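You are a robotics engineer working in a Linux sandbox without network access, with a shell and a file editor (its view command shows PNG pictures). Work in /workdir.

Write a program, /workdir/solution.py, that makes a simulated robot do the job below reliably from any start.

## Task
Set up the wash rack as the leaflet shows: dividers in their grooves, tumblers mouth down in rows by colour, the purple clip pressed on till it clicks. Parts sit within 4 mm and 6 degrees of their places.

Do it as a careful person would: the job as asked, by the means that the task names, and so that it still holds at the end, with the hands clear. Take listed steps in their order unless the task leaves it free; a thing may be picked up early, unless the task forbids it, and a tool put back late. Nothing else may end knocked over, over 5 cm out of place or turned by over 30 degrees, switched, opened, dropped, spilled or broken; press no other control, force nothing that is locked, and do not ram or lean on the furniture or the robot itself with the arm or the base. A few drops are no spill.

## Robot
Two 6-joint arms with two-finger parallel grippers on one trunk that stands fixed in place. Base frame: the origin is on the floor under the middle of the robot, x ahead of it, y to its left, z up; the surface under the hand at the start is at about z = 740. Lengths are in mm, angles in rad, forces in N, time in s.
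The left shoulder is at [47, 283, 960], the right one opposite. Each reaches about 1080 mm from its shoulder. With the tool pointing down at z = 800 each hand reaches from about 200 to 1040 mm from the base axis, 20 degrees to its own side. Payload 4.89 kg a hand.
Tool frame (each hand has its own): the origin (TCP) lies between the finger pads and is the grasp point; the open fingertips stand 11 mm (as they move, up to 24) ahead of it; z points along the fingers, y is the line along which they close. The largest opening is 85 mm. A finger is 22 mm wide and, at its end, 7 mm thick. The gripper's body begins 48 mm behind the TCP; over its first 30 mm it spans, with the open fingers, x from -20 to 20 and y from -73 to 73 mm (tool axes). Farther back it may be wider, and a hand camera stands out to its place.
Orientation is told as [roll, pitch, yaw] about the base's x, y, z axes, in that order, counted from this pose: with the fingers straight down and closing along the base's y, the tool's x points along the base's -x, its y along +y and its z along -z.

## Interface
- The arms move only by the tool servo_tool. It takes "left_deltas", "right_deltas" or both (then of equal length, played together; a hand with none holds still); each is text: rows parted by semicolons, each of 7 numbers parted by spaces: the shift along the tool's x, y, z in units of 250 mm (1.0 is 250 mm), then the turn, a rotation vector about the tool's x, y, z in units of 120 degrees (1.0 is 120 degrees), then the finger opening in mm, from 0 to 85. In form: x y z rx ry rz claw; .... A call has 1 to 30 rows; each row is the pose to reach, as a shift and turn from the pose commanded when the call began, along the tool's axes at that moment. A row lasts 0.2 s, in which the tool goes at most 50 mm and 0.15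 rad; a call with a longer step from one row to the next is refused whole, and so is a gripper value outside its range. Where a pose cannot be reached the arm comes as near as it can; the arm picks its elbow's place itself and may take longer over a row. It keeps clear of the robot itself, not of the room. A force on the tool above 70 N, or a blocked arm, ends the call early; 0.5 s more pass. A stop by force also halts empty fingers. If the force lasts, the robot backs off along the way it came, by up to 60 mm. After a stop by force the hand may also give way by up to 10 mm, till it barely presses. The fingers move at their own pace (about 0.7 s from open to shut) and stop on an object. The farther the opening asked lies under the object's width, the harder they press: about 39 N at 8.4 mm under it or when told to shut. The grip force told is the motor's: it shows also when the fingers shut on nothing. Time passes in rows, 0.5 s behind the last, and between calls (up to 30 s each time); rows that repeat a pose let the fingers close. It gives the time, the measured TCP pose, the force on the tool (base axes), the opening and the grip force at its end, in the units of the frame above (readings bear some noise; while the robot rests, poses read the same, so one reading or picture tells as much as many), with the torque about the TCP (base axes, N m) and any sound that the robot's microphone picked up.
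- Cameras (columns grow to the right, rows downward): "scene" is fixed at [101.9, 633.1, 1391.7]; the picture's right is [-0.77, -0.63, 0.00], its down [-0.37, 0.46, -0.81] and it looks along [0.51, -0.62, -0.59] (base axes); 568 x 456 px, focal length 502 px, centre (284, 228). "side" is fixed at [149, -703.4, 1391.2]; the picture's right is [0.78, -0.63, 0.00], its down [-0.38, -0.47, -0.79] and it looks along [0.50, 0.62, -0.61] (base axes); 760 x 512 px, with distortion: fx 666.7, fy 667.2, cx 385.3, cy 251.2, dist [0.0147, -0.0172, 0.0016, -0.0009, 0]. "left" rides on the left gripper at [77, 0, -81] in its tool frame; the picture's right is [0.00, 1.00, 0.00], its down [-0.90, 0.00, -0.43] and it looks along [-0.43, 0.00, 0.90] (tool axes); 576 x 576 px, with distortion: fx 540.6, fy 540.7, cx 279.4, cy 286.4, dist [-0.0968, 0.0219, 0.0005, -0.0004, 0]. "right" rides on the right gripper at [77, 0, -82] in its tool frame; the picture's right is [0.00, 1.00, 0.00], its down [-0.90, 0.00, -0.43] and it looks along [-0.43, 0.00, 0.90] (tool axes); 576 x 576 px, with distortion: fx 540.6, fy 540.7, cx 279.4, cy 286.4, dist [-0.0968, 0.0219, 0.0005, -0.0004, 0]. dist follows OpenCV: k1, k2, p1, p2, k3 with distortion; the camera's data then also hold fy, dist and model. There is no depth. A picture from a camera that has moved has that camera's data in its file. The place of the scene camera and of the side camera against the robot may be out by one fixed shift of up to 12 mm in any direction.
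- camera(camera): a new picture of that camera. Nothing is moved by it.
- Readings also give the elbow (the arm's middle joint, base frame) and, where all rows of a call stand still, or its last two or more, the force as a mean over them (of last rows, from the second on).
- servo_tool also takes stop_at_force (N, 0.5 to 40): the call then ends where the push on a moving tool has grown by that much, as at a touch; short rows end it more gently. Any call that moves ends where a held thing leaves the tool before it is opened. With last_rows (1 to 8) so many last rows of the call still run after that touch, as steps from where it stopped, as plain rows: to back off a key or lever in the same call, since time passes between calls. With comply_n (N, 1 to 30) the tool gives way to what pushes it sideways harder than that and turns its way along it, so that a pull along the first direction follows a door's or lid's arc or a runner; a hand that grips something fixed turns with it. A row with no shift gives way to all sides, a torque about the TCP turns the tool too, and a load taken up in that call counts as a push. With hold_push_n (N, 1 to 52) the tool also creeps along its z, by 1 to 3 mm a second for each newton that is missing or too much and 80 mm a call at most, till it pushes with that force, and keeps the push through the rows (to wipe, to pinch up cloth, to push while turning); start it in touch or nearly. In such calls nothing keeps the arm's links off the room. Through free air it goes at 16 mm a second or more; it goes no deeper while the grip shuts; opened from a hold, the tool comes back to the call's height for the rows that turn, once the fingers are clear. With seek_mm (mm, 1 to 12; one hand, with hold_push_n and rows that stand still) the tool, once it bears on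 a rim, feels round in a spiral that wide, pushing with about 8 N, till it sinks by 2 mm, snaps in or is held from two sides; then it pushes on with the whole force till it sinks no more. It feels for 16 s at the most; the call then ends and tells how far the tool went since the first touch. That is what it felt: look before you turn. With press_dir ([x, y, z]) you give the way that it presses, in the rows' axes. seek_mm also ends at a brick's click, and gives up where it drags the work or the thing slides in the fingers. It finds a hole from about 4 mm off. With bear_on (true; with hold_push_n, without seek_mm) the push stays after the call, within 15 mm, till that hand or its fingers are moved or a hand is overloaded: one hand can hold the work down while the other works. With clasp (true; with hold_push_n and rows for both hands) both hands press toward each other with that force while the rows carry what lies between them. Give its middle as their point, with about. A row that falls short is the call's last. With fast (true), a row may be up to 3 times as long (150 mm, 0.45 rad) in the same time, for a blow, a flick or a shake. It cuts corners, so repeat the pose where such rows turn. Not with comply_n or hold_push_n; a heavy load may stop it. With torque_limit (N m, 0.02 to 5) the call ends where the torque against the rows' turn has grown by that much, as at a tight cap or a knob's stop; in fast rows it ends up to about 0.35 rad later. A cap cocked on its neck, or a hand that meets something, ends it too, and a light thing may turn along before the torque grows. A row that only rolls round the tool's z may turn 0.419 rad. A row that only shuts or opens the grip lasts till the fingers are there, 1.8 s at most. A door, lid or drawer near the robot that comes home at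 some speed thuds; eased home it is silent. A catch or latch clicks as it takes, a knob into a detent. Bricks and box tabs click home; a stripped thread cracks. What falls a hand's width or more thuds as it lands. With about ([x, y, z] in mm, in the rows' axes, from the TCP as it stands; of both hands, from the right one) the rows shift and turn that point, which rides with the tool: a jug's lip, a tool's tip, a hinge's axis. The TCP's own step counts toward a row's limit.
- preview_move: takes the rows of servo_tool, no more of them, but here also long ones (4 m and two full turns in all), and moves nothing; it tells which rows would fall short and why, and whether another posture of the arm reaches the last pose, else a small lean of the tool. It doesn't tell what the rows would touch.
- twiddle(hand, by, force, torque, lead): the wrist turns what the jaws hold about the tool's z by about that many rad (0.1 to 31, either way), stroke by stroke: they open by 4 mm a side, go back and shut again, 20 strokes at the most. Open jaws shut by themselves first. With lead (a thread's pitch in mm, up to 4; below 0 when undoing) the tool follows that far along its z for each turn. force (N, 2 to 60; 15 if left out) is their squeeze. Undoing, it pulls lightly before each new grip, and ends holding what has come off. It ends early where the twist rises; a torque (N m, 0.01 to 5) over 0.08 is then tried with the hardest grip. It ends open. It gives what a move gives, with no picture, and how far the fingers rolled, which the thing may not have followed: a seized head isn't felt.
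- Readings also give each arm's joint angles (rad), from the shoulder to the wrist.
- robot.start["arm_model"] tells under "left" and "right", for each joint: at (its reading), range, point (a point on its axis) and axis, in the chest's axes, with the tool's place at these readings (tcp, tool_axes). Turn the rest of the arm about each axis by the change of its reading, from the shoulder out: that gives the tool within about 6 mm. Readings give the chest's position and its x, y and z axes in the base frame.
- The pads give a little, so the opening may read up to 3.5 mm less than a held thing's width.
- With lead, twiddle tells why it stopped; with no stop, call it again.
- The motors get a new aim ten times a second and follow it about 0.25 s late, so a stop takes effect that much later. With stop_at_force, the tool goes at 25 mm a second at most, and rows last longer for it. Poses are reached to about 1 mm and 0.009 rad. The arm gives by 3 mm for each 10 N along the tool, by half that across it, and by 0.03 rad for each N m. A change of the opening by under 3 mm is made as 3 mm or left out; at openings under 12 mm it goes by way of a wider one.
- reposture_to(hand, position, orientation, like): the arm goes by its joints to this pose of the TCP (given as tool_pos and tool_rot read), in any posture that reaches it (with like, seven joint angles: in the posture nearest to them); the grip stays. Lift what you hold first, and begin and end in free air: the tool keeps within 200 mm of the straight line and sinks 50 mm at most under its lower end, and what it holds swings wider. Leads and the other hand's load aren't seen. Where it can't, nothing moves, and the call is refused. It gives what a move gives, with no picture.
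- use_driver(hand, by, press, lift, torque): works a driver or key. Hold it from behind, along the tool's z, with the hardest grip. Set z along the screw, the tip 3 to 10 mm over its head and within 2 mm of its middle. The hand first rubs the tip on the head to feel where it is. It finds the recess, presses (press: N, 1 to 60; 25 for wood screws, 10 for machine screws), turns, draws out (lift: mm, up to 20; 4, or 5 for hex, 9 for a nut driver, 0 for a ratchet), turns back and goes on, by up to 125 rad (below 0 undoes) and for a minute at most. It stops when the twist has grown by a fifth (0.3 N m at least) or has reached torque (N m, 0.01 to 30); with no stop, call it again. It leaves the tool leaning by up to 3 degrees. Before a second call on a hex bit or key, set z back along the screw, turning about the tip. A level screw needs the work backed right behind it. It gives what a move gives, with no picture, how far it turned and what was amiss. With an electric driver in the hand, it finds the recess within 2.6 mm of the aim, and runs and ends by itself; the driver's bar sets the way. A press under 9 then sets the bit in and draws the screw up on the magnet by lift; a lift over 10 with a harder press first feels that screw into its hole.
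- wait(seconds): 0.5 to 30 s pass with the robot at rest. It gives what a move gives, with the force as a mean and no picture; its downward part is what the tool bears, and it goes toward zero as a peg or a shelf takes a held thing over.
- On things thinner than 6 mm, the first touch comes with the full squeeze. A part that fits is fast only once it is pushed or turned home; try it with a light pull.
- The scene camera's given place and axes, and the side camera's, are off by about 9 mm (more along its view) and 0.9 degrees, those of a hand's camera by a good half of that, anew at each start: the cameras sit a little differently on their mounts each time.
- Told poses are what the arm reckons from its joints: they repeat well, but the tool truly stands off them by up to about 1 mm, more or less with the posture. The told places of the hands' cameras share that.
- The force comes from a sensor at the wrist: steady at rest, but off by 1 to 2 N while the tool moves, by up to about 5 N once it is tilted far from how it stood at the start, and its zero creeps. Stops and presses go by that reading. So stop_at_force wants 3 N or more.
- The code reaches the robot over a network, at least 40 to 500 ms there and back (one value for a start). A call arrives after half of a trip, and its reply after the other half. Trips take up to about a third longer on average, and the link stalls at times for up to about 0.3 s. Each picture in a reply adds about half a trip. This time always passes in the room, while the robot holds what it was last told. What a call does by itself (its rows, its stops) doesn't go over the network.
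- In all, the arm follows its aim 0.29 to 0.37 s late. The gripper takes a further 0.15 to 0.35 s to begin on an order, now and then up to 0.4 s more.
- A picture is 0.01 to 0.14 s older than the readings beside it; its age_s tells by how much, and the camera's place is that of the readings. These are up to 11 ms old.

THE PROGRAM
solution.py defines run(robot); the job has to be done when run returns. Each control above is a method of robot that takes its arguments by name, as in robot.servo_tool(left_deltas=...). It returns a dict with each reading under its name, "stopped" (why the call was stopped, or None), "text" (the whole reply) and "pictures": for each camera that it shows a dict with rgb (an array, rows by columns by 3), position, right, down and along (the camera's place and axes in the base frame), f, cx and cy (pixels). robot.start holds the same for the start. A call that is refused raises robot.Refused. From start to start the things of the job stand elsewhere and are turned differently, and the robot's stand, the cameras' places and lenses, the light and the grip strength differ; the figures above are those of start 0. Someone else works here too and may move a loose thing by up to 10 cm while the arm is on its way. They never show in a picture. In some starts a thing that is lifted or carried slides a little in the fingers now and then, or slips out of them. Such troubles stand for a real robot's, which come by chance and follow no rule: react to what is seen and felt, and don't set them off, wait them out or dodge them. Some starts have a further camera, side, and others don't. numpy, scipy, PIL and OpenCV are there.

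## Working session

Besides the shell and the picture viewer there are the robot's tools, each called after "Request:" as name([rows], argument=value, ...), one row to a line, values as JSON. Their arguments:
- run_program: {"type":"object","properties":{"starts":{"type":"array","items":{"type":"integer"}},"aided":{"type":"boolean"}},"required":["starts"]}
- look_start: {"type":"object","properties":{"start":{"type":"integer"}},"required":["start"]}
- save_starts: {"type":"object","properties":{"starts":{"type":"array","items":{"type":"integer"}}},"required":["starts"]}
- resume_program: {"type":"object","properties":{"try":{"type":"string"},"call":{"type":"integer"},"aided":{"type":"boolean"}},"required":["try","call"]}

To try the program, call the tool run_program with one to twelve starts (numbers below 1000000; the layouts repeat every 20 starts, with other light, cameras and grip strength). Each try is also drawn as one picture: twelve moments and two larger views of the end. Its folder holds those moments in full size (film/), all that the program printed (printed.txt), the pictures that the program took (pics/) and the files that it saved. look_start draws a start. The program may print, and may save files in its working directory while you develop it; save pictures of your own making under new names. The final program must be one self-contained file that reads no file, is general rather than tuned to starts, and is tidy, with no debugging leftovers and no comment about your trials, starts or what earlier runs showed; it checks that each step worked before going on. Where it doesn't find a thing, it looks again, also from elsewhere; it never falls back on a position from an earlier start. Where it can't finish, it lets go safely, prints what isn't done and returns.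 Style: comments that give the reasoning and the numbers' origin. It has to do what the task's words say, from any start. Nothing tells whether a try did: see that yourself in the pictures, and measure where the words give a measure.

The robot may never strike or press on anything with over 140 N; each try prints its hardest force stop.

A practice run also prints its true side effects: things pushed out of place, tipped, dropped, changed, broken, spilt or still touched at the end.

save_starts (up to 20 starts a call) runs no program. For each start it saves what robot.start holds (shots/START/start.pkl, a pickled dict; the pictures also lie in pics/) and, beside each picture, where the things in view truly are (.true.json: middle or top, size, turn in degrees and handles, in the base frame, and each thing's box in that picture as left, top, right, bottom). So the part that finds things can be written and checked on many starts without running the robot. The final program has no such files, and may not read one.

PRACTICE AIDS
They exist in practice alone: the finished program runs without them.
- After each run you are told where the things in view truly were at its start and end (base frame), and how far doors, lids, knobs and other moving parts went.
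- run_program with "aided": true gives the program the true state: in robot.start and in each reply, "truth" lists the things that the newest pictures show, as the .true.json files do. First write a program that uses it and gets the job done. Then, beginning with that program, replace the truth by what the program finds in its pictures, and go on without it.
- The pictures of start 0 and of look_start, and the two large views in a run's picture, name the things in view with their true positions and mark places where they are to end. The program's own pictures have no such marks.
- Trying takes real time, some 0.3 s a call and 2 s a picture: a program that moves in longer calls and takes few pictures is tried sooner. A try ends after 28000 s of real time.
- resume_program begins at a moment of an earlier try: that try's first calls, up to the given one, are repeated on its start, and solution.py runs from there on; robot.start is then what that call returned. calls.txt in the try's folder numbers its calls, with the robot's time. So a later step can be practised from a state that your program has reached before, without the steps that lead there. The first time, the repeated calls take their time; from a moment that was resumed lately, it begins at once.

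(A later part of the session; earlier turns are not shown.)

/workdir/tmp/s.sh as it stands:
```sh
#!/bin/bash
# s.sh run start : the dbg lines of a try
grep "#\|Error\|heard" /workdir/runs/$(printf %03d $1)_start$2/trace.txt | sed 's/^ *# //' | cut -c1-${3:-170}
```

Request:
run_program(starts=[0,1,2,3,4,5,6,7,8,9,10,11])

```text
start 0: the program ran to its end; ended at 781 s after 382 calls; force stops 0; side effects: none; picture: runs/018_start0/film.png
truly, at the start (base frame, mm): 
truly, at the end (base frame, mm): wash rack middle [629.0, 19.0, 774.0], turned 39.0 degrees; divider middle [602.0, -2.0, 771.0], turned -51.0 degrees; divider middle [651.0, -8.0, 771.0], turned 39.0 degrees; divider middle [656.0, 41.0, 771.0], turned -51.0 degrees; divider middle [607.0, 46.0, 771.0], turned 38.0 degrees; tumbler middle [585.0, 74.0, 789.0], turned -78.0 degrees; tumbler middle [641.0, 118.0, 789.0], turned -64.0 degrees; tumbler middle [532.0, 30.0, 789.0], turned -12.0 degrees; tumbler middle [630.0, 20.0, 789.0], turned -111.0 degrees; tumbler middle [575.0, -24.0, 789.0], turned -70.0 degrees; tumbler middle [685.0, 63.0, 789.0], turned -33.0 degrees; tumbler middle [618.0, -80.0, 789.0], turned -139.0 degrees; tumbler middle [728.0, 8.0, 789.0], turned -69.0 degrees; tumbler middle [673.0, -35.0, 789.0], turned -98.0 degrees; rack clip middle [696.0, -63.0, 802.0], turned -141.0 degrees
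Trying again: the red tumbler was dropped for practice
Trying again: the green tumbler is not where it was
Trying again: the orange tumbler was dropped for practice
The rack is set up.

start 1: the program ran to its end; ended at 888 s after 466 calls; force stops 0; side effects: none; picture: runs/018_start1/film.png
truly, at the start (base frame, mm): 
truly, at the end (base frame, mm): wash rack middle [712.0, 11.0, 774.0], turned -28.0 degrees; divider middle [681.0, 27.0, 771.0], turned 62.0 degrees; divider middle [728.0, 43.0, 771.0], turned -28.0 degrees; divider middle [743.0, -5.0, 771.0], turned 62.0 degrees; divider middle [696.0, -20.0, 771.0], turned -28.0 degrees; tumbler middle [745.0, 74.0, 789.0], turned -22.0 degrees; tumbler middle [807.0, 41.0, 789.0], turned -78.0 degrees; tumbler middle [682.0, 106.0, 789.0], turned 48.0 degrees; tumbler middle [713.0, 13.0, 789.0], turned 31.0 degrees; tumbler middle [650.0, 44.0, 789.0], turned -16.0 degrees; tumbler middle [775.0, -20.0, 789.0], turned -146.0 degrees; tumbler middle [679.0, -50.0, 789.0], turned -14.0 degrees; tumbler middle [742.0, -84.0, 789.0], turned -60.0 degrees; tumbler middle [617.0, -17.0, 789.0], turned -27.0 degrees; rack clip middle [662.0, -83.0, 802.0], turned 152.0 degrees
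Trying again: the blue divider slipped out of the hand
Trying again: the blue divider slipped out of the hand
Trying again: the red tumbler was dropped for practice
Trying again: the green tumbler slipped out of the hand
Trying again: the green tumbler was dropped for practice
The rack is set up.

start 2: the program ran to its end; ended at 478 s after 211 calls; force stops 0; side effects: none; picture: runs/018_start2/film.png
truly, at the start (base frame, mm): 
truly, at the end (base frame, mm): 
Trying again: the yellow divider slipped out of the hand
Trying again: the yellow divider cannot be taken where it lies
Trying again: the yellow divider cannot be taken where it lies
Trying again: the yellow divider cannot be taken where it lies
Trying again: the yellow divider cannot be taken where it lies
Trying again: the yellow divider cannot be taken where it lies
Trying again: the yellow divider cannot be taken where it lies
Trying again: the yellow divider cannot be taken where it lies
Trying again: the yellow divider cannot be taken where it lies
Trying again: the yellow divider cannot be taken where it lies
Trying again: the yellow divider cannot be taken where it lies
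Trying again: the yellow divider cannot be taken where it lies
Trying again: the yellow divider cannot be taken where it lies
Trying again: the yellow divider cannot be taken where it lies
Not done: yellow divider, yellow divider, purple clip, red tumbler, red tumbler, red tumbler, green tumbler, green tumbler, green tumbler, orange tumbler, orange tumbler, orange tumbler, the clip's click

start 3: the program ran to its end; ended at 1951 s after 869 calls; force stops 0; side effects: none; picture: runs/018_start3/film.png
truly, at the start (base frame, mm): 
truly, at the end (base frame, mm): wash rack middle [761.0, 48.0, 774.0], turned 126.0 degrees; divider middle [782.0, 20.0, 771.0], turned 37.0 degrees; divider middle [733.0, 27.0, 771.0], turned -54.0 degrees; divider middle [740.0, 76.0, 771.0], turned 36.0 degrees; divider middle [789.0, 69.0, 771.0], turned -54.0 degrees; tumbler middle [705.0, 9.0, 789.0], turned -21.0 degrees; tumbler middle [663.0, 63.0, 789.0], turned -174.0 degrees; tumbler middle [746.0, -49.0, 789.0], turned -13.0 degrees; tumbler middle [720.0, 104.0, 789.0], turned -116.0 degrees; tumbler middle [803.0, -8.0, 789.0], turned -37.0 degrees; tumbler middle [761.0, 49.0, 789.0], turned -95.0 degrees; tumbler middle [859.0, 34.0, 789.0], turned -49.0 degrees; tumbler middle [858.0, 76.0, 845.0], turned 7.0 degrees; tumbler middle [818.0, 90.0, 789.0], turned -85.0 degrees; rack clip middle [846.0, 111.0, 802.0], turned 126.0 degrees
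Trying again: the red tumbler was dropped for practice
Trying again: the orange tumbler was dropped for practice
Trying again: the orange tumbler is not where it was
Trying again: the orange tumbler is not where it was
Trying again: the orange tumbler is not where it was
Trying again: the orange tumbler is not where it was
Trying again: the orange tumbler is not where it was
Trying again: the orange tumbler is not where it was
Trying again: the orange tumbler is not where it was
Trying again: the orange tumbler is not where it was
Trying again: one orange tumbler is nowhere to be seen
Trying again: the orange tumbler is not where it was
Trying again: the orange tumbler is not where it was
Trying again: the orange tumbler is not where it was
Trying again: the orange tumbler is not where it was
Not done: orange tumbler

start 4: the program ran to its end; ended at 888 s after 488 calls; force stops 0; side effects: none; picture: runs/018_start4/film.png
truly, at the start (base frame, mm): 
truly, at the end (base frame, mm): wash rack middle [749.0, 48.0, 774.0], turned -41.0 degrees; divider middle [723.0, 70.0, 771.0], turned 49.0 degrees; divider middle [726.0, 22.0, 771.0], turned -40.0 degrees; divider middle [776.0, 25.0, 771.0], turned 49.0 degrees; divider middle [772.0, 74.0, 771.0], turned -41.0 degrees; tumbler middle [796.0, 101.0, 789.0], turned 155.0 degrees; tumbler middle [849.0, 55.0, 789.0], turned -107.0 degrees; tumbler middle [742.0, 147.0, 789.0], turned -54.0 degrees; tumbler middle [697.0, 92.0, 789.0], turned -36.0 degrees; tumbler middle [751.0, 48.0, 789.0], turned -100.0 degrees; tumbler middle [803.0, 1.0, 789.0], turned -98.0 degrees; tumbler middle [705.0, -5.0, 789.0], turned -15.0 degrees; tumbler middle [758.0, -51.0, 789.0], turned -71.0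 degrees; tumbler middle [652.0, 41.0, 789.0], turned -51.0 degrees; rack clip middle [681.0, -33.0, 802.0], turned -41.0 degrees
Trying again: the yellow divider slipped out of the hand
Trying again: the yellow divider slipped out of the hand
Trying again: the yellow divider slipped out of the hand
Trying again: the red tumbler was dropped for practice
Trying again: the red tumbler slipped out of the hand
Trying again: the green tumbler slipped out of the hand
Trying again: the green tumbler was dropped for practice
The rack is set up.

start 5: the program ran to its end; ended at 1367 s after 810 calls; force stops 0; side effects: none; picture: runs/018_start5/film.png
truly, at the start (base frame, mm): 
truly, at the end (base frame, mm): 
Trying again: the red tumbler was dropped for practice
Trying again: one red tumbler is nowhere to be seen
Trying again: one red tumbler is nowhere to be seen
Trying again: one red tumbler is nowhere to be seen
Trying again: one red tumbler is nowhere to be seen
Trying again: one red tumbler is nowhere to be seen
Trying again: one red tumbler is nowhere to be seen
Trying again: one red tumbler is nowhere to be seen
Trying again: one red tumbler is nowhere to be seen
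Trying again: one red tumbler is nowhere to be seen
Trying again: one red tumbler is nowhere to be seen
Trying again: one red tumbler is nowhere to be seen
Trying again: one red tumbler is nowhere to be seen
Trying again: one red tumbler is nowhere to be seen
Not done: red tumbler, red tumbler, red tumbler, green tumbler, green tumbler, green tumbler, orange tumbler, orange tumbler, orange tumbler

start 6: the program ran to its end; ended at 907 s after 456 calls; force stops 0; side effects: none; picture: runs/018_start6/film.png
truly, at the start (base frame, mm): 
truly, at the end (base frame, mm): wash rack middle [838.0, 70.0, 774.0], turned -164.0 degrees; divider middle [872.0, 80.0, 771.0], turned -74.0 degrees; divider middle [829.0, 104.0, 771.0], turned 16.0 degrees; divider middle [804.0, 60.0, 771.0], turned -74.0 degrees; divider middle [847.0, 36.0, 771.0], turned 16.0 degrees; tumbler middle [857.0, 3.0, 789.0], turned -111.0 degrees; tumbler middle [790.0, -17.0, 789.0], turned 82.0 degrees; tumbler middle [925.0, 21.0, 789.0], turned -65.0 degrees; tumbler middle [771.0, 50.0, 789.0], turned -21.0 degrees; tumbler middle [907.0, 90.0, 789.0], turned -105.0 degrees; tumbler middle [838.0, 70.0, 789.0], turned -11.0 degrees; tumbler middle [751.0, 119.0, 789.0], turned -16.0 degrees; tumbler middle [818.0, 138.0, 789.0], turned -43.0 degrees; tumbler middle [887.0, 155.0, 789.0], turned -42.0 degrees; rack clip middle [809.0, 172.0, 802.0], turned 16.0 degrees
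Trying again: the purple clip is not where it was
Trying again: the red tumbler was dropped for practice
Trying again: the orange tumbler was dropped for practice
The rack is set up.

start 7: the program ran to its end; ended at 796 s after 351 calls; force stops 0; side effects: none; picture: runs/018_start7/film.png
truly, at the start (base frame, mm): 
truly, at the end (base frame, mm): 
Trying again: the red tumbler is not where it was
Trying again: the red tumbler was dropped for practice
Trying again: the red tumbler cannot be taken where it lies
Trying again: the red tumbler cannot be taken where it lies
Trying again: the red tumbler cannot be taken where it lies
Trying again: the red tumbler cannot be taken where it lies
Trying again: the red tumbler cannot be taken where it lies
Trying again: the red tumbler cannot be taken where it lies
Trying again: the red tumbler cannot be taken where it lies
Trying again: the red tumbler cannot be taken where it lies
Trying again: the red tumbler cannot be taken where it lies
Trying again: the red tumbler cannot be taken where it lies
Trying again: the red tumbler cannot be taken where it lies
Not done: red tumbler, green tumbler, green tumbler, green tumbler, orange tumbler, orange tumbler, orange tumbler

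start 8: the program ran to its end; ended at 968 s after 437 calls; force stops 0; side effects: none; picture: runs/018_start8/film.png
truly, at the start (base frame, mm): 
truly, at the end (base frame, mm): wash rack middle [724.0, 102.0, 774.0], turned 96.0 degrees; divider middle [728.0, 68.0, 771.0], turned 7.0 degrees; divider middle [689.0, 98.0, 771.0], turned -84.0 degrees; divider middle [721.0, 137.0, 771.0], turned 6.0 degrees; divider middle [759.0, 106.0, 771.0], turned -84.0 degrees; tumbler middle [664.0, 25.0, 789.0], turned -83.0 degrees; tumbler middle [647.0, 165.0, 789.0], turned 20.0 degrees; tumbler middle [655.0, 95.0, 789.0], turned -48.0 degrees; tumbler middle [733.0, 33.0, 789.0], turned -118.0 degrees; tumbler middle [726.0, 103.0, 789.0], turned -46.0 degrees; tumbler middle [717.0, 173.0, 789.0], turned 12.0 degrees; tumbler middle [788.0, 180.0, 789.0], turned -67.0 degrees; tumbler middle [793.0, 110.0, 789.0], turned 1.0 degrees; tumbler middle [802.0, 41.0, 789.0], turned -65.0 degrees; rack clip middle [830.0, 114.0, 802.0], turned -84.0 degrees
Trying again: the green tumbler was dropped for practice
Trying again: the orange tumbler was dropped for practice
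The rack is set up.

start 9: the program ran to its end; ended at 1067 s after 468 calls; force stops 0; side effects: none; picture: runs/018_start9/film.png
truly, at the start (base frame, mm): 
truly, at the end (base frame, mm): wash rack middle [736.0, -80.0, 774.0], turned -85.0 degrees; divider middle [733.0, -45.0, 771.0], turned 5.0 degrees; divider middle [701.0, -82.0, 771.0], turned -85.0 degrees; divider middle [738.0, -115.0, 771.0], turned 5.0 degrees; divider middle [771.0, -77.0, 771.0], turned -86.0 degrees; tumbler middle [806.0, -74.0, 789.0], turned -94.0 degrees; tumbler middle [812.0, -143.0, 789.0], turned -170.0 degrees; tumbler middle [800.0, -4.0, 789.0], turned -63.0 degrees; tumbler middle [737.0, -80.0, 789.0], turned -39.0 degrees; tumbler middle [730.0, -10.0, 789.0], turned -103.0 degrees; tumbler middle [741.0, -150.0, 789.0], turned -11.0 degrees; tumbler middle [667.0, -85.0, 789.0], turned -71.0 degrees; tumbler middle [660.0, -16.0, 789.0], turned -44.0 degrees; tumbler middle [672.0, -156.0, 789.0], turned -108.0 degrees; rack clip middle [630.0, -89.0, 802.0], turned 95.0 degrees
Trying again: the red tumbler slipped out of the hand
Trying again: the red tumbler was dropped for practice
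Trying again: the orange tumbler is not where it was
Trying again: the orange tumbler was dropped for practice
The rack is set up.

start 10: the program ran to its end; ended at 1658 s after 681 calls; force stops 0; side effects: none; picture: runs/018_start10/film.png
truly, at the start (base frame, mm): 
truly, at the end (base frame, mm): wash rack middle [794.0, 24.0, 774.0], turned 69.0 degrees; divider middle [782.0, -9.0, 771.0], turned -21.0 degrees; divider middle [827.0, 12.0, 771.0], turned 69.0 degrees; divider middle [806.0, 57.0, 771.0], turned -21.0 degrees; divider middle [761.0, 37.0, 771.0], turned 70.0 degrees; tumbler middle [753.0, 114.0, 789.0], turned 87.0 degrees; tumbler middle [705.0, -17.0, 789.0], turned 121.0 degrees; tumbler middle [729.0, 50.0, 789.0], turned 15.0 degrees; tumbler middle [819.0, 89.0, 789.0], turned -51.0 degrees; tumbler middle [767.0, -42.0, 789.0], turned -130.0 degrees; tumbler middle [794.0, 25.0, 789.0], turned 180.0 degrees; tumbler middle [885.0, 65.0, 789.0], turned -76.0 degrees; tumbler middle [835.0, -67.0, 789.0], turned -107.0 degrees; tumbler middle [860.0, -1.0, 789.0], turned -112.0 degrees; rack clip middle [893.0, -14.0, 802.0], turned -111.0 degrees
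Trying again: the blue divider does not go in
Trying again: the red tumbler was dropped for practice
Trying again: the red tumbler slipped out of the hand
Trying again: the green tumbler was dropped for practice
Trying again: one green tumbler is nowhere to be seen
The rack is set up.

start 11: the program ran to its end; ended at 942 s after 450 calls; force stops 0; side effects: none; picture: runs/018_start11/film.png
truly, at the start (base frame, mm): 
truly, at the end (base frame, mm): 
Trying again: the red tumbler was dropped for practice
Trying again: the red tumbler was not between the fingers
Trying again: the red tumbler was not between the fingers
Trying again: the red tumbler was not between the fingers
Trying again: the red tumbler was not between the fingers
Trying again: the red tumbler was not between the fingers
Trying again: the red tumbler was not between the fingers
Trying again: the red tumbler was not between the fingers
Trying again: the red tumbler was not between the fingers
Trying again: the red tumbler was not between the fingers
Trying again: the red tumbler was not between the fingers
Trying again: the red tumbler was not between the fingers
Trying again: the red tumbler was not between the fingers
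Trying again: the red tumbler was not between the fingers
Not done: red tumbler, red tumbler, green tumbler, green tumbler, green tumbler, orange tumbler, orange tumbler, orange tumbler
```

View /workdir/runs/018_start2/film.png

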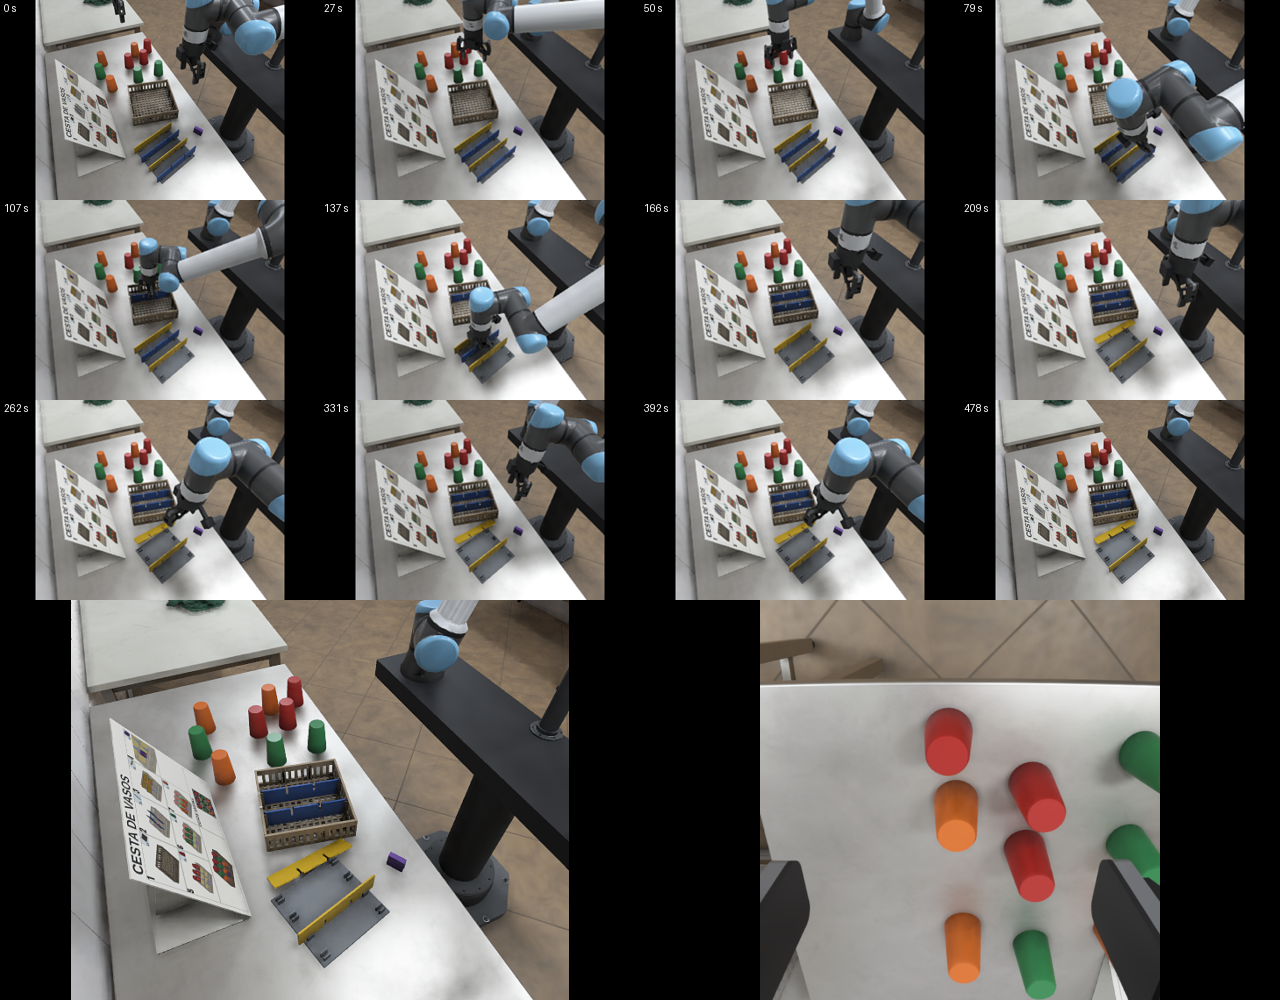

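```bash
cd /workdir && tmp/s.sh 18 2 | head -50; cat tmp/f.py; cat tmp/p.py; cat tmp/lib.py
```

```text
rack [656.75 -56.43 740.82] 0.745
cal left [ 3.07  1.18 -1.    9.61  5.09 -8.24] [654.32 -54.51 739.1 ]
nubs [-0.2   0.05  0.15  2.47]
cal right [ 1.04  4.37  8.42 -0.68  2.56  4.48] [653.54 -55.21 739.65]
stock [('red', [565.0, -401.0], 1.0), ('red', [661.0, -401.0], 1.0), ('red', [499.0, -505.0], 1.0), ('green', [524.0, -265.0], 1.0), ('green', [654.0, -258.0], 1.0), ('gr
stock [('blue', [713.0, 192.0], 0.98), ('blue', [685.0, 288.0], 0.97), ('yellow', [699.0, 239.0], 0.93), ('yellow', [726.0, 143.0], 0.5)] 0
stock [('blue', [712.0, 191.0], 0.98), ('blue', [686.0, 287.0], 0.93), ('yellow', [700.0, 239.0], 0.98), ('yellow', [726.0, 143.0], 0.63)] 0
plan blue 0.21 left [ 0.  0. -1.] [ 0.  0. -1.] [ 0.    0.   46.16] 28
aim [ 0.32  0.76 -0.34] 0.8
rack 0 [-0.18 -0.18  0.  ] -11.5 0.62
seat (0, 0, 0) [ 0.03 -0.22 -0.54]
rack 130 [0.12 0.04 0.  ] -11.53 0.81
placed blue [ 0.4  -0.72 -0.57] 0.89
stock [('blue', [712.0, 191.0], 0.99), ('yellow', [699.0, 240.0], 0.99), ('yellow', [725.0, 143.0], 0.77)] 0
plan blue 0.37 left [ 0.  0. -1.] [ 0.  0. -1.] [ 0.    0.   46.16] 28
aim [ 0.4  -0.4  -0.41] 0.8
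rack 0 [-0.15 -0.27  0.  ] -11.52 0.88
seat (0, 0, 0) [ 0.22 -0.29 -0.41]
rack 130 [0.15 0.13 0.  ] -11.53 0.81
placed blue [ 0.16 -0.82 -0.63] 0.95
  earlier blue [-0.29 -0.43  0.41] 0.92
stock [('yellow', [699.0, 239.0], 0.99), ('yellow', [724.0, 143.0], 0.9)] 0
plan yellow 0.31 left [ 0.  0. -1.] [ 0.  0. -1.] [ 0.    0.   46.16] 28
aim [ 1.3   0.07 -0.16] 0.95
TROUBLE the yellow divider slipped out of the hand
hunt yellow [695.   88.9 739.1] [array([684., 104., 769.])]
locate (array([702.86, 104.07, 753.54]), array([ 0.  , -0.88, -0.48]), array([-0.99, -0.15,  0.  ])) 0.9088495575221239
stock [('yellow', [699.0, 239.0], 0.98)] 0
TROUBLE the yellow divider cannot be taken where it lies
hunt yellow [702.86 104.07 739.1 ] [array([685., 105., 769.])]
locate (array([703.05, 103.86, 753.43]), array([ 0.  , -0.88, -0.48]), array([-0.99, -0.15,  0.  ])) 0.9185840707964602
stock [('yellow', [699.0, 240.0], 0.97)] 0
TROUBLE the yellow divider cannot be taken where it lies
hunt yellow [703.05 103.86 739.1 ] [array([685., 105., 769.])]
locate (array([702.86, 103.81, 753.46]), array([-0.  ,  0.88, -0.48]), array([ 0.99,  0.15, -0.  ])) 0.925531914893617
stock [('yellow', [699.0, 240.0], 0.97)] 0
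TROUBLE the yellow divider cannot be taken where it lies
hunt yellow [702.86 103.81 739.1 ] [array([685., 105., 769.])]
locate (array([702.71, 103.7 , 753.79]), array([ 0.  , -0.88, -0.48]), array([-0.99, -0.15,  0.  ])) 0.9034543844109831
stock [('yellow', [699.0, 240.0], 0.98)] 0
TROUBLE the yellow divider cannot be taken where it lies
hunt yellow [702.71 103.7  739.1 ] [array([685., 105., 769.])]
locate (array([702.76, 103.87, 753.81]), array([-0.  ,  0.88, -0.48]), array([ 0.99,  0.15, -0.  ])) 0.9230088495575222
stock [('yellow', [699.0, 240.0], 1.0)] 0
TROUBLE the yellow divider cannot be taken where it lies
hunt yellow [702.76 103.87 739.1 ] [array([685., 105., 769.])]
locate (array([702.83, 103.83, 753.62]), array([-0.  ,  0.88, -0.48]), array([ 0.99,  0.15, -0.  ])) 0.9114260407440212
stock [('yellow', [699.0, 239.0], 0.98)] 0
TROUBLE the yellow divider cannot be taken where it lies
hunt yellow [702.83 103.83 739.1 ] [array([685., 105., 769.])]
from lib import *
# f.py start run idx[:zoom] ... : pictures with the fitted outlines
s,n=int(sys.argv[1]),int(sys.argv[2]); R=Run(s,n); F=pickle.load(open(rundir(s,n)+'/fits.pkl','rb'))
ims=[]; A=sys.argv[3:]
cols=3 if len(A) in (3,5,6,9) else min(4,len(A)); sz=640 if cols<=2 else 480 if cols==3 else 400
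for a in A:
    i,z=(a.split(':')+['1'])[:2]; i=int(i); z=int(z); v=R.view(i); im=bgr(v,z); c=v.size/2
    fs=[f for f in F if f[0]-f[1]<i<=f[0]]
    if fs and fs[-1][1]>1: fs=[max([f for f in fs if f[1]>1],key=lambda f:f[5])]
    for f in fs:
        P=KINDS[f[2]](f[2],Pose(*f[4])); uv=v.project(P.pose(outline(P.solid,P.pose,v,P.spacing*2/z)[0])); dots(im,uv,z,(255,255,255)); c=uv.mean(0)
    o=(c*z-288).clip(0,576*z-576).astype(int); im=cv2.resize(im[o[1]:o[1]+576,o[0]:o[0]+576],(sz,sz),interpolation=cv2.INTER_AREA)
    cv2.putText(im,f'{i} '+' '.join(f'{f[5]:.2f}' for f in fs[:6]),(5,22),0,.6,(0,0,255),2); ims.append(im)
mont(ims,cols)
from lib import *
# p.py start run idx... : montage of logged pictures
s,n=int(sys.argv[1]),int(sys.argv[2]); L=getlog(s,n)
ids=[int(a) for a in sys.argv[3:]]
cols=3 if len(ids) in (3,5,6,9) else min(4,len(ids)); sz=576 if cols<=2 else 480 if cols==3 else 400
ims=[]
for i in ids:
    im=cv2.resize(L[i][1]['rgb'][:,:,::-1].copy(),(sz,sz),interpolation=cv2.INTER_AREA); cv2.putText(im,str(i),(5,22),0,.7,(0,0,255),2); ims.append(im)
mont(ims,cols)
import glob,pickle,time,sys,os,json
for _f in sorted(glob.glob('/workdir/src/*.py')): exec(compile(open(_f).read(),_f,'exec'))
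np.set_printoptions(precision=2,suppress=True,linewidth=170)
def yawof(P): return np.degrees(np.arctan2(P.R[1,0],P.R[0,0]))
def bgr(v,s=1): return cv2.resize(v.rgb[:,:,::-1].astype(np.uint8),None,fx=s,fy=s,interpolation=cv2.INTER_CUBIC)
def dots(im,uv,s=1,c=(0,0,255)):
    for u in uv:
        if abs(u).max()<5000: cv2.circle(im,tuple(np.round(((u+.5)*s-.5)*16).astype(int)),8,c,-1,shift=4)
def mont(ims,cols,out='/workdir/tmp/a.png'):
    ims=list(ims)
    while len(ims)%cols: ims.append(ims[0]*0)
    cv2.imwrite(out,np.vstack([np.hstack(ims[i:i+cols]) for i in range(0,len(ims),cols)]))
def rundir(s,n=None): return sorted(glob.glob(f'/workdir/runs/{"*" if n is None else "%03d"%n}_start{s}'))[-1]
def getlog(s,n=None):
    L=pickle.load(open(rundir(s,n)+'/log.pkl','rb'))
    for e in L: e[1]['rgb']=cv2.imdecode(e[1]['rgb'],1)
    return L
def toolof(e): return Pose(e[0][e[2]+'_tool_pos'],Rotation.from_euler('xyz',e[0][e[2]+'_tool_rot']).as_matrix()@DOWN)
import re
def fixes(s,n):
    t=open(rundir(s,n)+'/trace.txt').read(); out={}
    for m in re.finditer(r'# cal (\w+) \[([^\]]*)\] \[([^\]]*)\]',t): out[m[1]]=(np.array(m[2].split(),float),np.array(m[3].split(),float))
    return out
class Run:
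    def __init__(o,s,n):
        o.L=getlog(s,n); o.f=fixes(s,n); o.neutral={}
        for e in o.L:
            if e[2] not in o.neutral: o.neutral[e[2]]=View(e[1]).neutral
    def view(o,i):
        e=o.L[i]; fix=o.f[e[2]][0] if e[2] in o.f else np.zeros(6)
        v=View(e[1],o.neutral[e[2]],fix,e[0].get(e[2]+'_finger_gap'))
        if e[2] in('left','right'):
            v.told=v.told.shifted(toolof(e).p-v.tool.p); v.correct(fix)
        return v
def ortho(v,frame,xs,ys):
    g=np.dstack(np.meshgrid(xs,ys)+(np.zeros((len(ys),len(xs))),))
    return sample(v.rgb,v.project(frame(g)))[:,:,::-1].clip(0,255).astype(np.uint8).copy()
def dbg(*a): print('   #',*a)
class Rb: start={'chest position':[0,0,960],'arm_model':{'left':{'point':[[60,420,0]]},'right':{'point':[[60,-420,0]]}},**{h+k:v for h in('left','right') for k,v in (('_tool_pos',[600,0,1000]),('_tool_rot',[0,0,0]),('_force',[0,0,0]),('_finger_gap',85))}}
_h=open('/workdir/tmp/hook.py').read(); exec(_h[_h.index('def _pp'):_h.index('_next = ')])
def jobat(s,n,call):
    S=pickle.load(open(rundir(s,n)+'/states.pkl','rb')); J=Job(Rb); set_state(J,S[max(k for k in S if k<=call)]); return J
```

View /workdir/runs/018_start3/film.png

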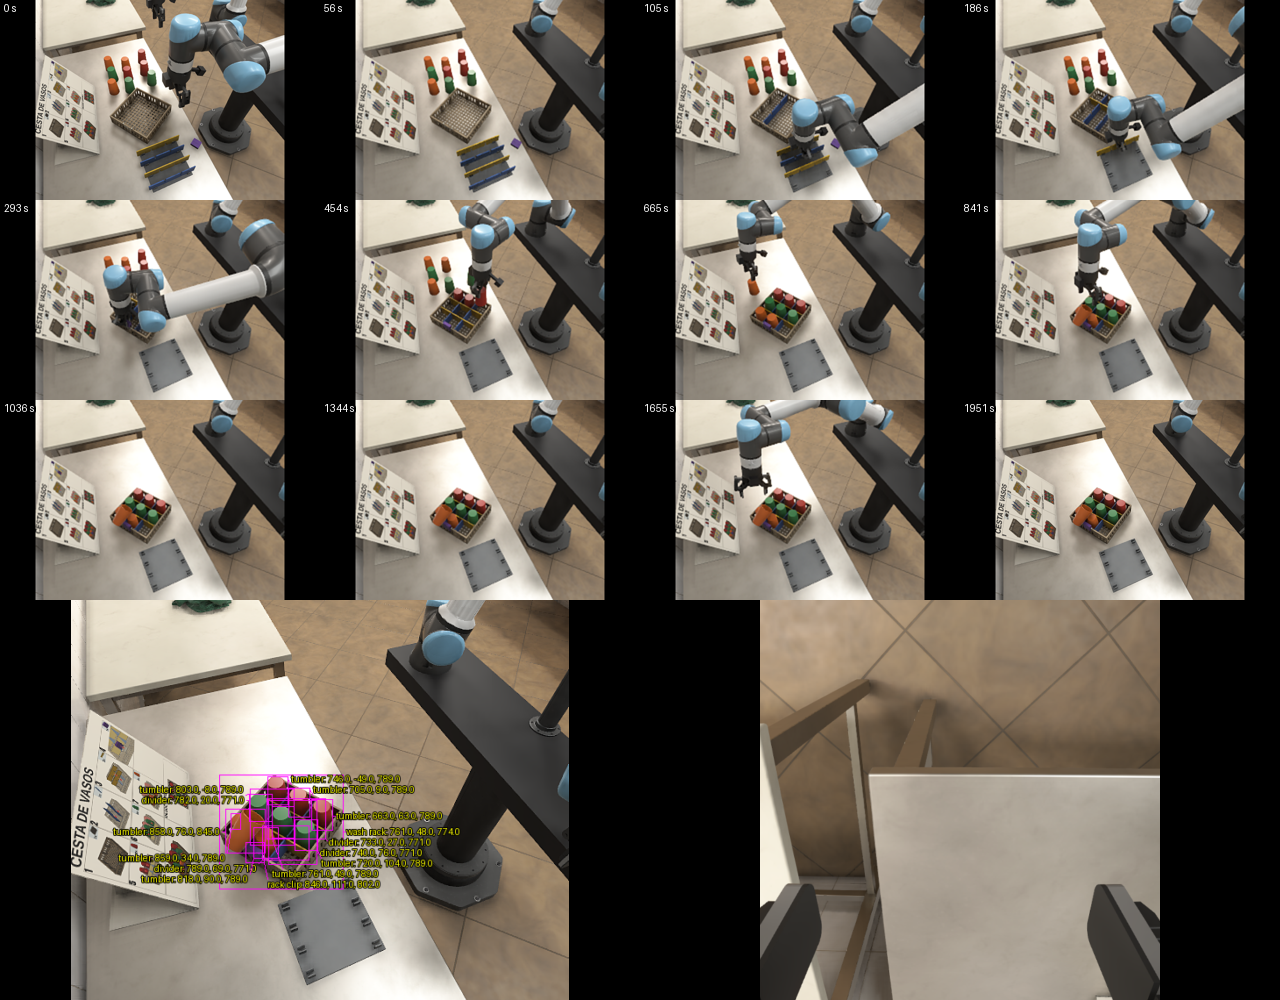

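```bash
cd /workdir && for s in 3 5 7 11 10; do echo == $s; tmp/s.sh 18 $s | grep -v "earlier\|^rack\|^stock" | awk '/INJECT/{c++} c>=1' | head -$([ $s = 3 ] && echo 0 || echo 22); done; echo == 3;  tmp/s.sh 18 3 | grep -v "earlier\|^rack\|^stock" | awk '/INJECT/{c++} c>=2' | head -24; tmp/s.sh 18 10 | grep -B12 -A12 "does not go"
```

```text
== 3
== 5
INJECT red 0.78
159 286.1 servo r [551.9, 44.0, 928.1] [0.002, -0.002, 0.736] F [0.6, -0.2, 0.2] gap 72.0 0.0  ['heard: thud, thud']
TROUBLE the red tumbler was dropped for practice
hunt red [551.9   44.   739.23] []
hunt red [ 594.61 -180.04  739.23] []
hunt red [ 594.61 -400.04  739.23] []
hunt red [594.61  99.96 739.23] []
hunt red [594.61 379.96 739.23] []
hunt red [594.61 599.96 739.23] []
hunt red [ 684.61 -180.04  739.23] []
hunt red [ 684.61 -400.04  739.23] []
hunt red [684.61  99.96 739.23] []
hunt red [684.61 379.96 739.23] []
hunt red [684.61 599.96 739.23] []
hunt red [ 534.61 -180.04  739.23] []
hunt red [ 534.61 -400.04  739.23] []
hunt red [534.61  99.96 739.23] [array([328.,  99., 769.])]
locate None 0.0
hunt red [534.61 379.96 739.23] [array([361., 333., 769.])]
locate None 0.0
hunt red [534.61 599.96 739.23] []
TROUBLE one red tumbler is nowhere to be seen
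== 7
INJECT red 0.31
220 423.5 servo r [821.1, -89.1, 929.0] [0.007, -0.466, 1.096] F [-0.5, 0.5, 1.8] gap 71.9 0.1  ['heard: thud']
TROUBLE the red tumbler was dropped for practice
hunt red [821.1  -89.1  738.45] [array([872., -69., 768.])]
locate (array([875.76, -72.11, 764.35]), array([-0.99, -0.12, -0.08]), array([-0.07, -0.13, -0.99])) 0.8694029850746269
shift orange 0.18 [ 0.  0. -1.] [ 0.  0. -1.] [ 719.83 -287.79  739.95] [0. 0. 1.]
aim [-1.    0.19  0.89] 0.83
hunt orange [ 719.83 -287.79  738.45] [array([ 723., -289.,  768.])]
locate (array([ 719.92, -287.98,  782.55]), array([ 0., -0.,  1.]), array([-0.68,  0.73,  0.  ])) 0.9343434343434344
shift green 0.06 [ 0.  0. -1.] [ 0.  0. -1.] [ 686.22 -182.57  739.95] [0. 0. 1.]
aim [-0.81 -0.32  1.05] 1.0
hunt green [ 686.22 -182.57  738.45] [array([ 694., -181.,  768.])]
locate (array([ 686.89, -181.83,  782.66]), array([ 0., -0.,  1.]), array([0.2 , 0.98, 0.  ])) 0.9278350515463918
TROUBLE the red tumbler cannot be taken where it lies
hunt red [875.76 -72.11 738.45] [array([868., -72., 768.])]
locate (array([875.67, -71.88, 763.97]), array([ 0.99,  0.13, -0.08]), array([0.07, 0.14, 0.99])) 0.9144542772861357
TROUBLE the red tumbler cannot be taken where it lies
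hunt red [875.67 -71.88 738.45] [array([868., -72., 768.])]
locate (array([875.7 , -72.15, 764.22]), array([ 0.85,  0.52, -0.07]), array([0.03, 0.52, 0.85])) 0.9321533923303835
TROUBLE the red tumbler cannot be taken where it lies
hunt red [875.7  -72.15 738.45] [array([868., -73., 768.])]
locate (array([875.71, -71.98, 764.25]), array([-0.88, -0.46, -0.07]), array([-0.03, -0.47, -0.88])) 0.9085545722713865
== 11
INJECT red 0.72
TROUBLE the red tumbler was dropped for practice
hunt red [673.2  -30.8  739.45] [array([ 574., -146.,  769.])]
locate (array([ 578.64, -144.71,  764.78]), array([-1.  , -0.04, -0.07]), array([-0.04, -0.08, -1.  ])) 0.8073654390934845
shift red 5.57 [ 0.36  0.23 -0.9 ] [ 0.3  0.3 -0.9] [ 728.34 -375.02  769.61] [ 1.    0.   -0.08]
aim [-0.19 -0.03  0.39] 0.66
TROUBLE the red tumbler was not between the fingers
hunt red [ 578.37 -144.6   739.45] [array([ 572., -148.,  769.])]
locate (array([ 579.2 , -144.96,  764.67]), array([ 0.9 , -0.42, -0.07]), array([ 0.28, -0.32,  0.9 ])) 0.8086253369272237
shift red 5.89 [ 0.55  0.35 -0.76] [ 0.42  0.5  -0.76] [ 728.9  -375.27  769.61] [ 1.    0.   -0.08]
aim [-0.39 -0.12  0.1 ] 0.7
TROUBLE the red tumbler was not between the fingers
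hunt red [ 578.74 -144.97  739.45] [array([ 572., -148.,  769.])]
locate (array([ 579.73, -145.16,  764.73]), array([-0.65, -0.76, -0.07]), array([ 0.37, -0.67, -0.65])) 0.8086253369272237
shift red 6.25 [ 0.63  0.4  -0.66] [ 0.49  0.56 -0.67] [ 729.42 -375.47  769.61] [ 1.    0.   -0.08]
aim [-0.5  -0.12 -0.08] 0.69
TROUBLE the red tumbler was not between the fingers
hunt red [ 579.13 -145.13  739.45] [array([ 572., -148.,  769.])]
locate (array([ 579.83, -145.16,  765.02]), array([-0.7 ,  0.72, -0.07]), array([-0.43,  0.58, -0.7 ])) 0.8054054054054054
shift red 6.24 [ 0.63  0.4  -0.67] [ 0.52  0.52 -0.67] [ 729.52 -375.47  769.61] [ 1.    0.   -0.08]
aim [-0.27 -0.41 -0.4 ] 0.64
TROUBLE the red tumbler was not between the fingers
== 10
INJECT red 0.33
TROUBLE the red tumbler was dropped for practice
hunt red [ 713.8  -208.4   739.36] [array([ 613., -244.,  769.])]
locate (array([ 611.06, -245.03,  764.67]), array([-0.83, -0.55, -0.06]), array([-0.04,  0.55, -0.83])) 0.7727272727272727
shift red 5.56 [ 0.75  0.13 -0.65] [-0.35  0.61 -0.71] [611.06 274.97 740.86] [0. 0. 1.]
aim [0.58 0.36 0.35] 0.84
hunt red [611.06 274.97 739.36] [array([616., 276., 769.])]
locate (array([609.73, 276.41, 782.91]), array([-0., -0.,  1.]), array([ 0.46, -0.89, -0.  ])) 1.0
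plan red 1.62 left [ 0.  0. -1.] [ 0.  0. -1.] [ 0.    0.   81.13] 72
aim [-0.15 -0.44  0.02] 0.98
in hand [ 0.2  -0.37 -1.19] [0.23 0.24 0.01] 0.93
seat (0, 0, 0) [1.08 0.16 0.85]
placed red [1.27 0.25 0.06] 0.89
plan red 1.69 right [ 0.  0. -1.] [ 0.  0. -1.] [ 0.    0.   81.13] 72
aim [-0.49  0.41  0.72] 1.0
in hand [ 0.27 -0.1  -1.27] [-0.11 -0.37 -0.01] 0.82
seat (0, 0, 0) [-0.08  0.47  1.39]
placed red [-0.35  0.87 -0.01] 0.77
plan red 1.67 right [ 0.  0. -1.] [ 0.  0. -1.] [ 0.    0.   81.13] 72
aim [-0.1  -0.08  0.68] 1.0
TROUBLE the red tumbler slipped out of the hand
hunt red [ 629.3  -300.2   739.16] [array([ 585., -416.,  769.])]
== 3
INJECT orange 0.67
TROUBLE the orange tumbler was dropped for practice
hunt orange [802.9   35.6  739.08] [array([908., 108., 769.])]
locate (array([857.25,  75.03, 845.42]), array([ 0.75, -0.01, -0.66]), array([0.63, 0.2 , 0.75])) 0.46883468834688347
shift orange 2.75 [-0.06 -0.02 -1.  ] [-0.01 -0.54 -0.84] [597.25 197.89 769.24] [ 1.    0.   -0.08]
aim [-0.73 -0.77 -0.47] 0.41
TROUBLE the orange tumbler is not where it was
hunt orange [857.25  75.03 739.08] [array([893.,  94., 769.])]
locate (array([857.44,  75.23, 845.22]), array([-0.71, -0.26, -0.66]), array([-0.46, -0.53, -0.71])) 0.3890577507598784
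hunt orange [ 700.95 -231.94  739.08] []
hunt orange [ 700.95 -451.94  739.08] []
hunt orange [700.95  48.06 739.08] [array([948., 106., 769.])]
locate (array([857.54,  81.95, 839.09]), array([-0.54, -0.48, -0.69]), array([-0.13, -0.83, -0.54])) 0.37209302325581395
hunt orange [700.95 328.06 739.08] []
hunt orange [700.95 548.06 739.08] []
hunt orange [ 790.95 -231.94  739.08] []
hunt orange [ 790.95 -451.94  739.08] []
hunt orange [790.95  48.06 739.08] [array([878., 140., 769.])]
locate (array([857.33,  74.95, 845.6 ]), array([ 0.47,  0.59, -0.65]), array([0.12, 0.87, 0.47])) 0.4583333333333333
shift orange 2.59 [-0.05 -0.02 -1.  ] [ 0.09 -0.54 -0.83] [597.33 197.82 769.24] [ 1.    0.   -0.08]
aim [-0.78 -0.72 -0.59] 0.39
TROUBLE the orange tumbler is not where it was
hunt orange [857.33  74.95 739.08] [array([893.,  94., 769.])]
locate (array([857.4 ,  75.4 , 845.15]), array([-0.75, -0.02, -0.66]), array([-0.61, -0.25, -0.75])) 0.38109756097560976
cal right [-1.03 -2.83  2.51  3.39 -0.02  5.15] [791.01  25.78 739.16]
stock [('red', [630.0, -300.0], 1.0), ('red', [655.0, -395.0], 1.0), ('red', [721.0, -303.0], 1.0), ('green', [753.0, -178.0], 1.0), ('green', [584.0, -170.0], 0.93), ('g
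stock [('blue', [803.0, 269.0], 0.99), ('blue', [781.0, 366.0], 0.96), ('yellow', [792.0, 317.0], 0.99), ('yellow', [814.0, 220.0], 0.9)] 0
stock [('blue', [780.0, 366.0], 0.97), ('blue', [803.0, 268.0], 0.96), ('yellow', [792.0, 317.0], 1.0), ('yellow', [814.0, 220.0], 0.93)] 0
plan blue 0.19 left [ 0.  0. -1.] [ 0.  0. -1.] [ 0.    0.   46.16] 28
aim [ 0.93  0.13 -0.3 ] 0.94
rack 0 [ 0.07 -0.09  0.  ] -21.02 0.8
seat (0, 0, 0) [-0.12 -0.07 10.1 ]
seat (2.5, 0, 0) [ 2.73  0.06 66.8 ]
seat (-2.5, 0, 0) [-2.51 -0.24 62.7 ]
seat (5, 0, 0) [ 5.67  0.76 62.9 ]
seat (-5, 0, 0) [-4.38  0.43 59.2 ]
TROUBLE the blue divider does not go in
hunt blue [780.4  365.8  739.36] [array([570., 452., 769.]), array([767., 362., 769.])]
locate None 0.0
locate (array([777.41, 365.32, 771.63]), array([0., 0., 1.]), array([-0.97, -0.22,  0.  ])) 0.9252506836827712
stock [('blue', [803.0, 268.0], 0.99), ('yellow', [791.0, 317.0], 0.99), ('yellow', [814.0, 220.0], 0.95)] 0
plan blue 0.2 left [-0.  0. -1.] [ 0.  0. -1.] [ 0.    0.   46.16] 28
aim [-0.01  0.02 -0.3 ] 0.92
rack 0 [ 2.83 -0.52  0.  ] -20.51 0.88
rack 130 [ 2.67 -0.34  0.  ] -20.49 0.94
seat (0, 0, 0) [ 0.19 -0.43 -0.62]
rack 130 [ 0.05 -0.15  0.  ] -20.48 0.92
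placed blue [ 0.06 -0.38 -0.41] 0.92
stock [('blue', [803.0, 269.0], 0.99), ('yellow', [791.0, 317.0], 0.99), ('yellow', [814.0, 220.0], 0.95)] 0
```

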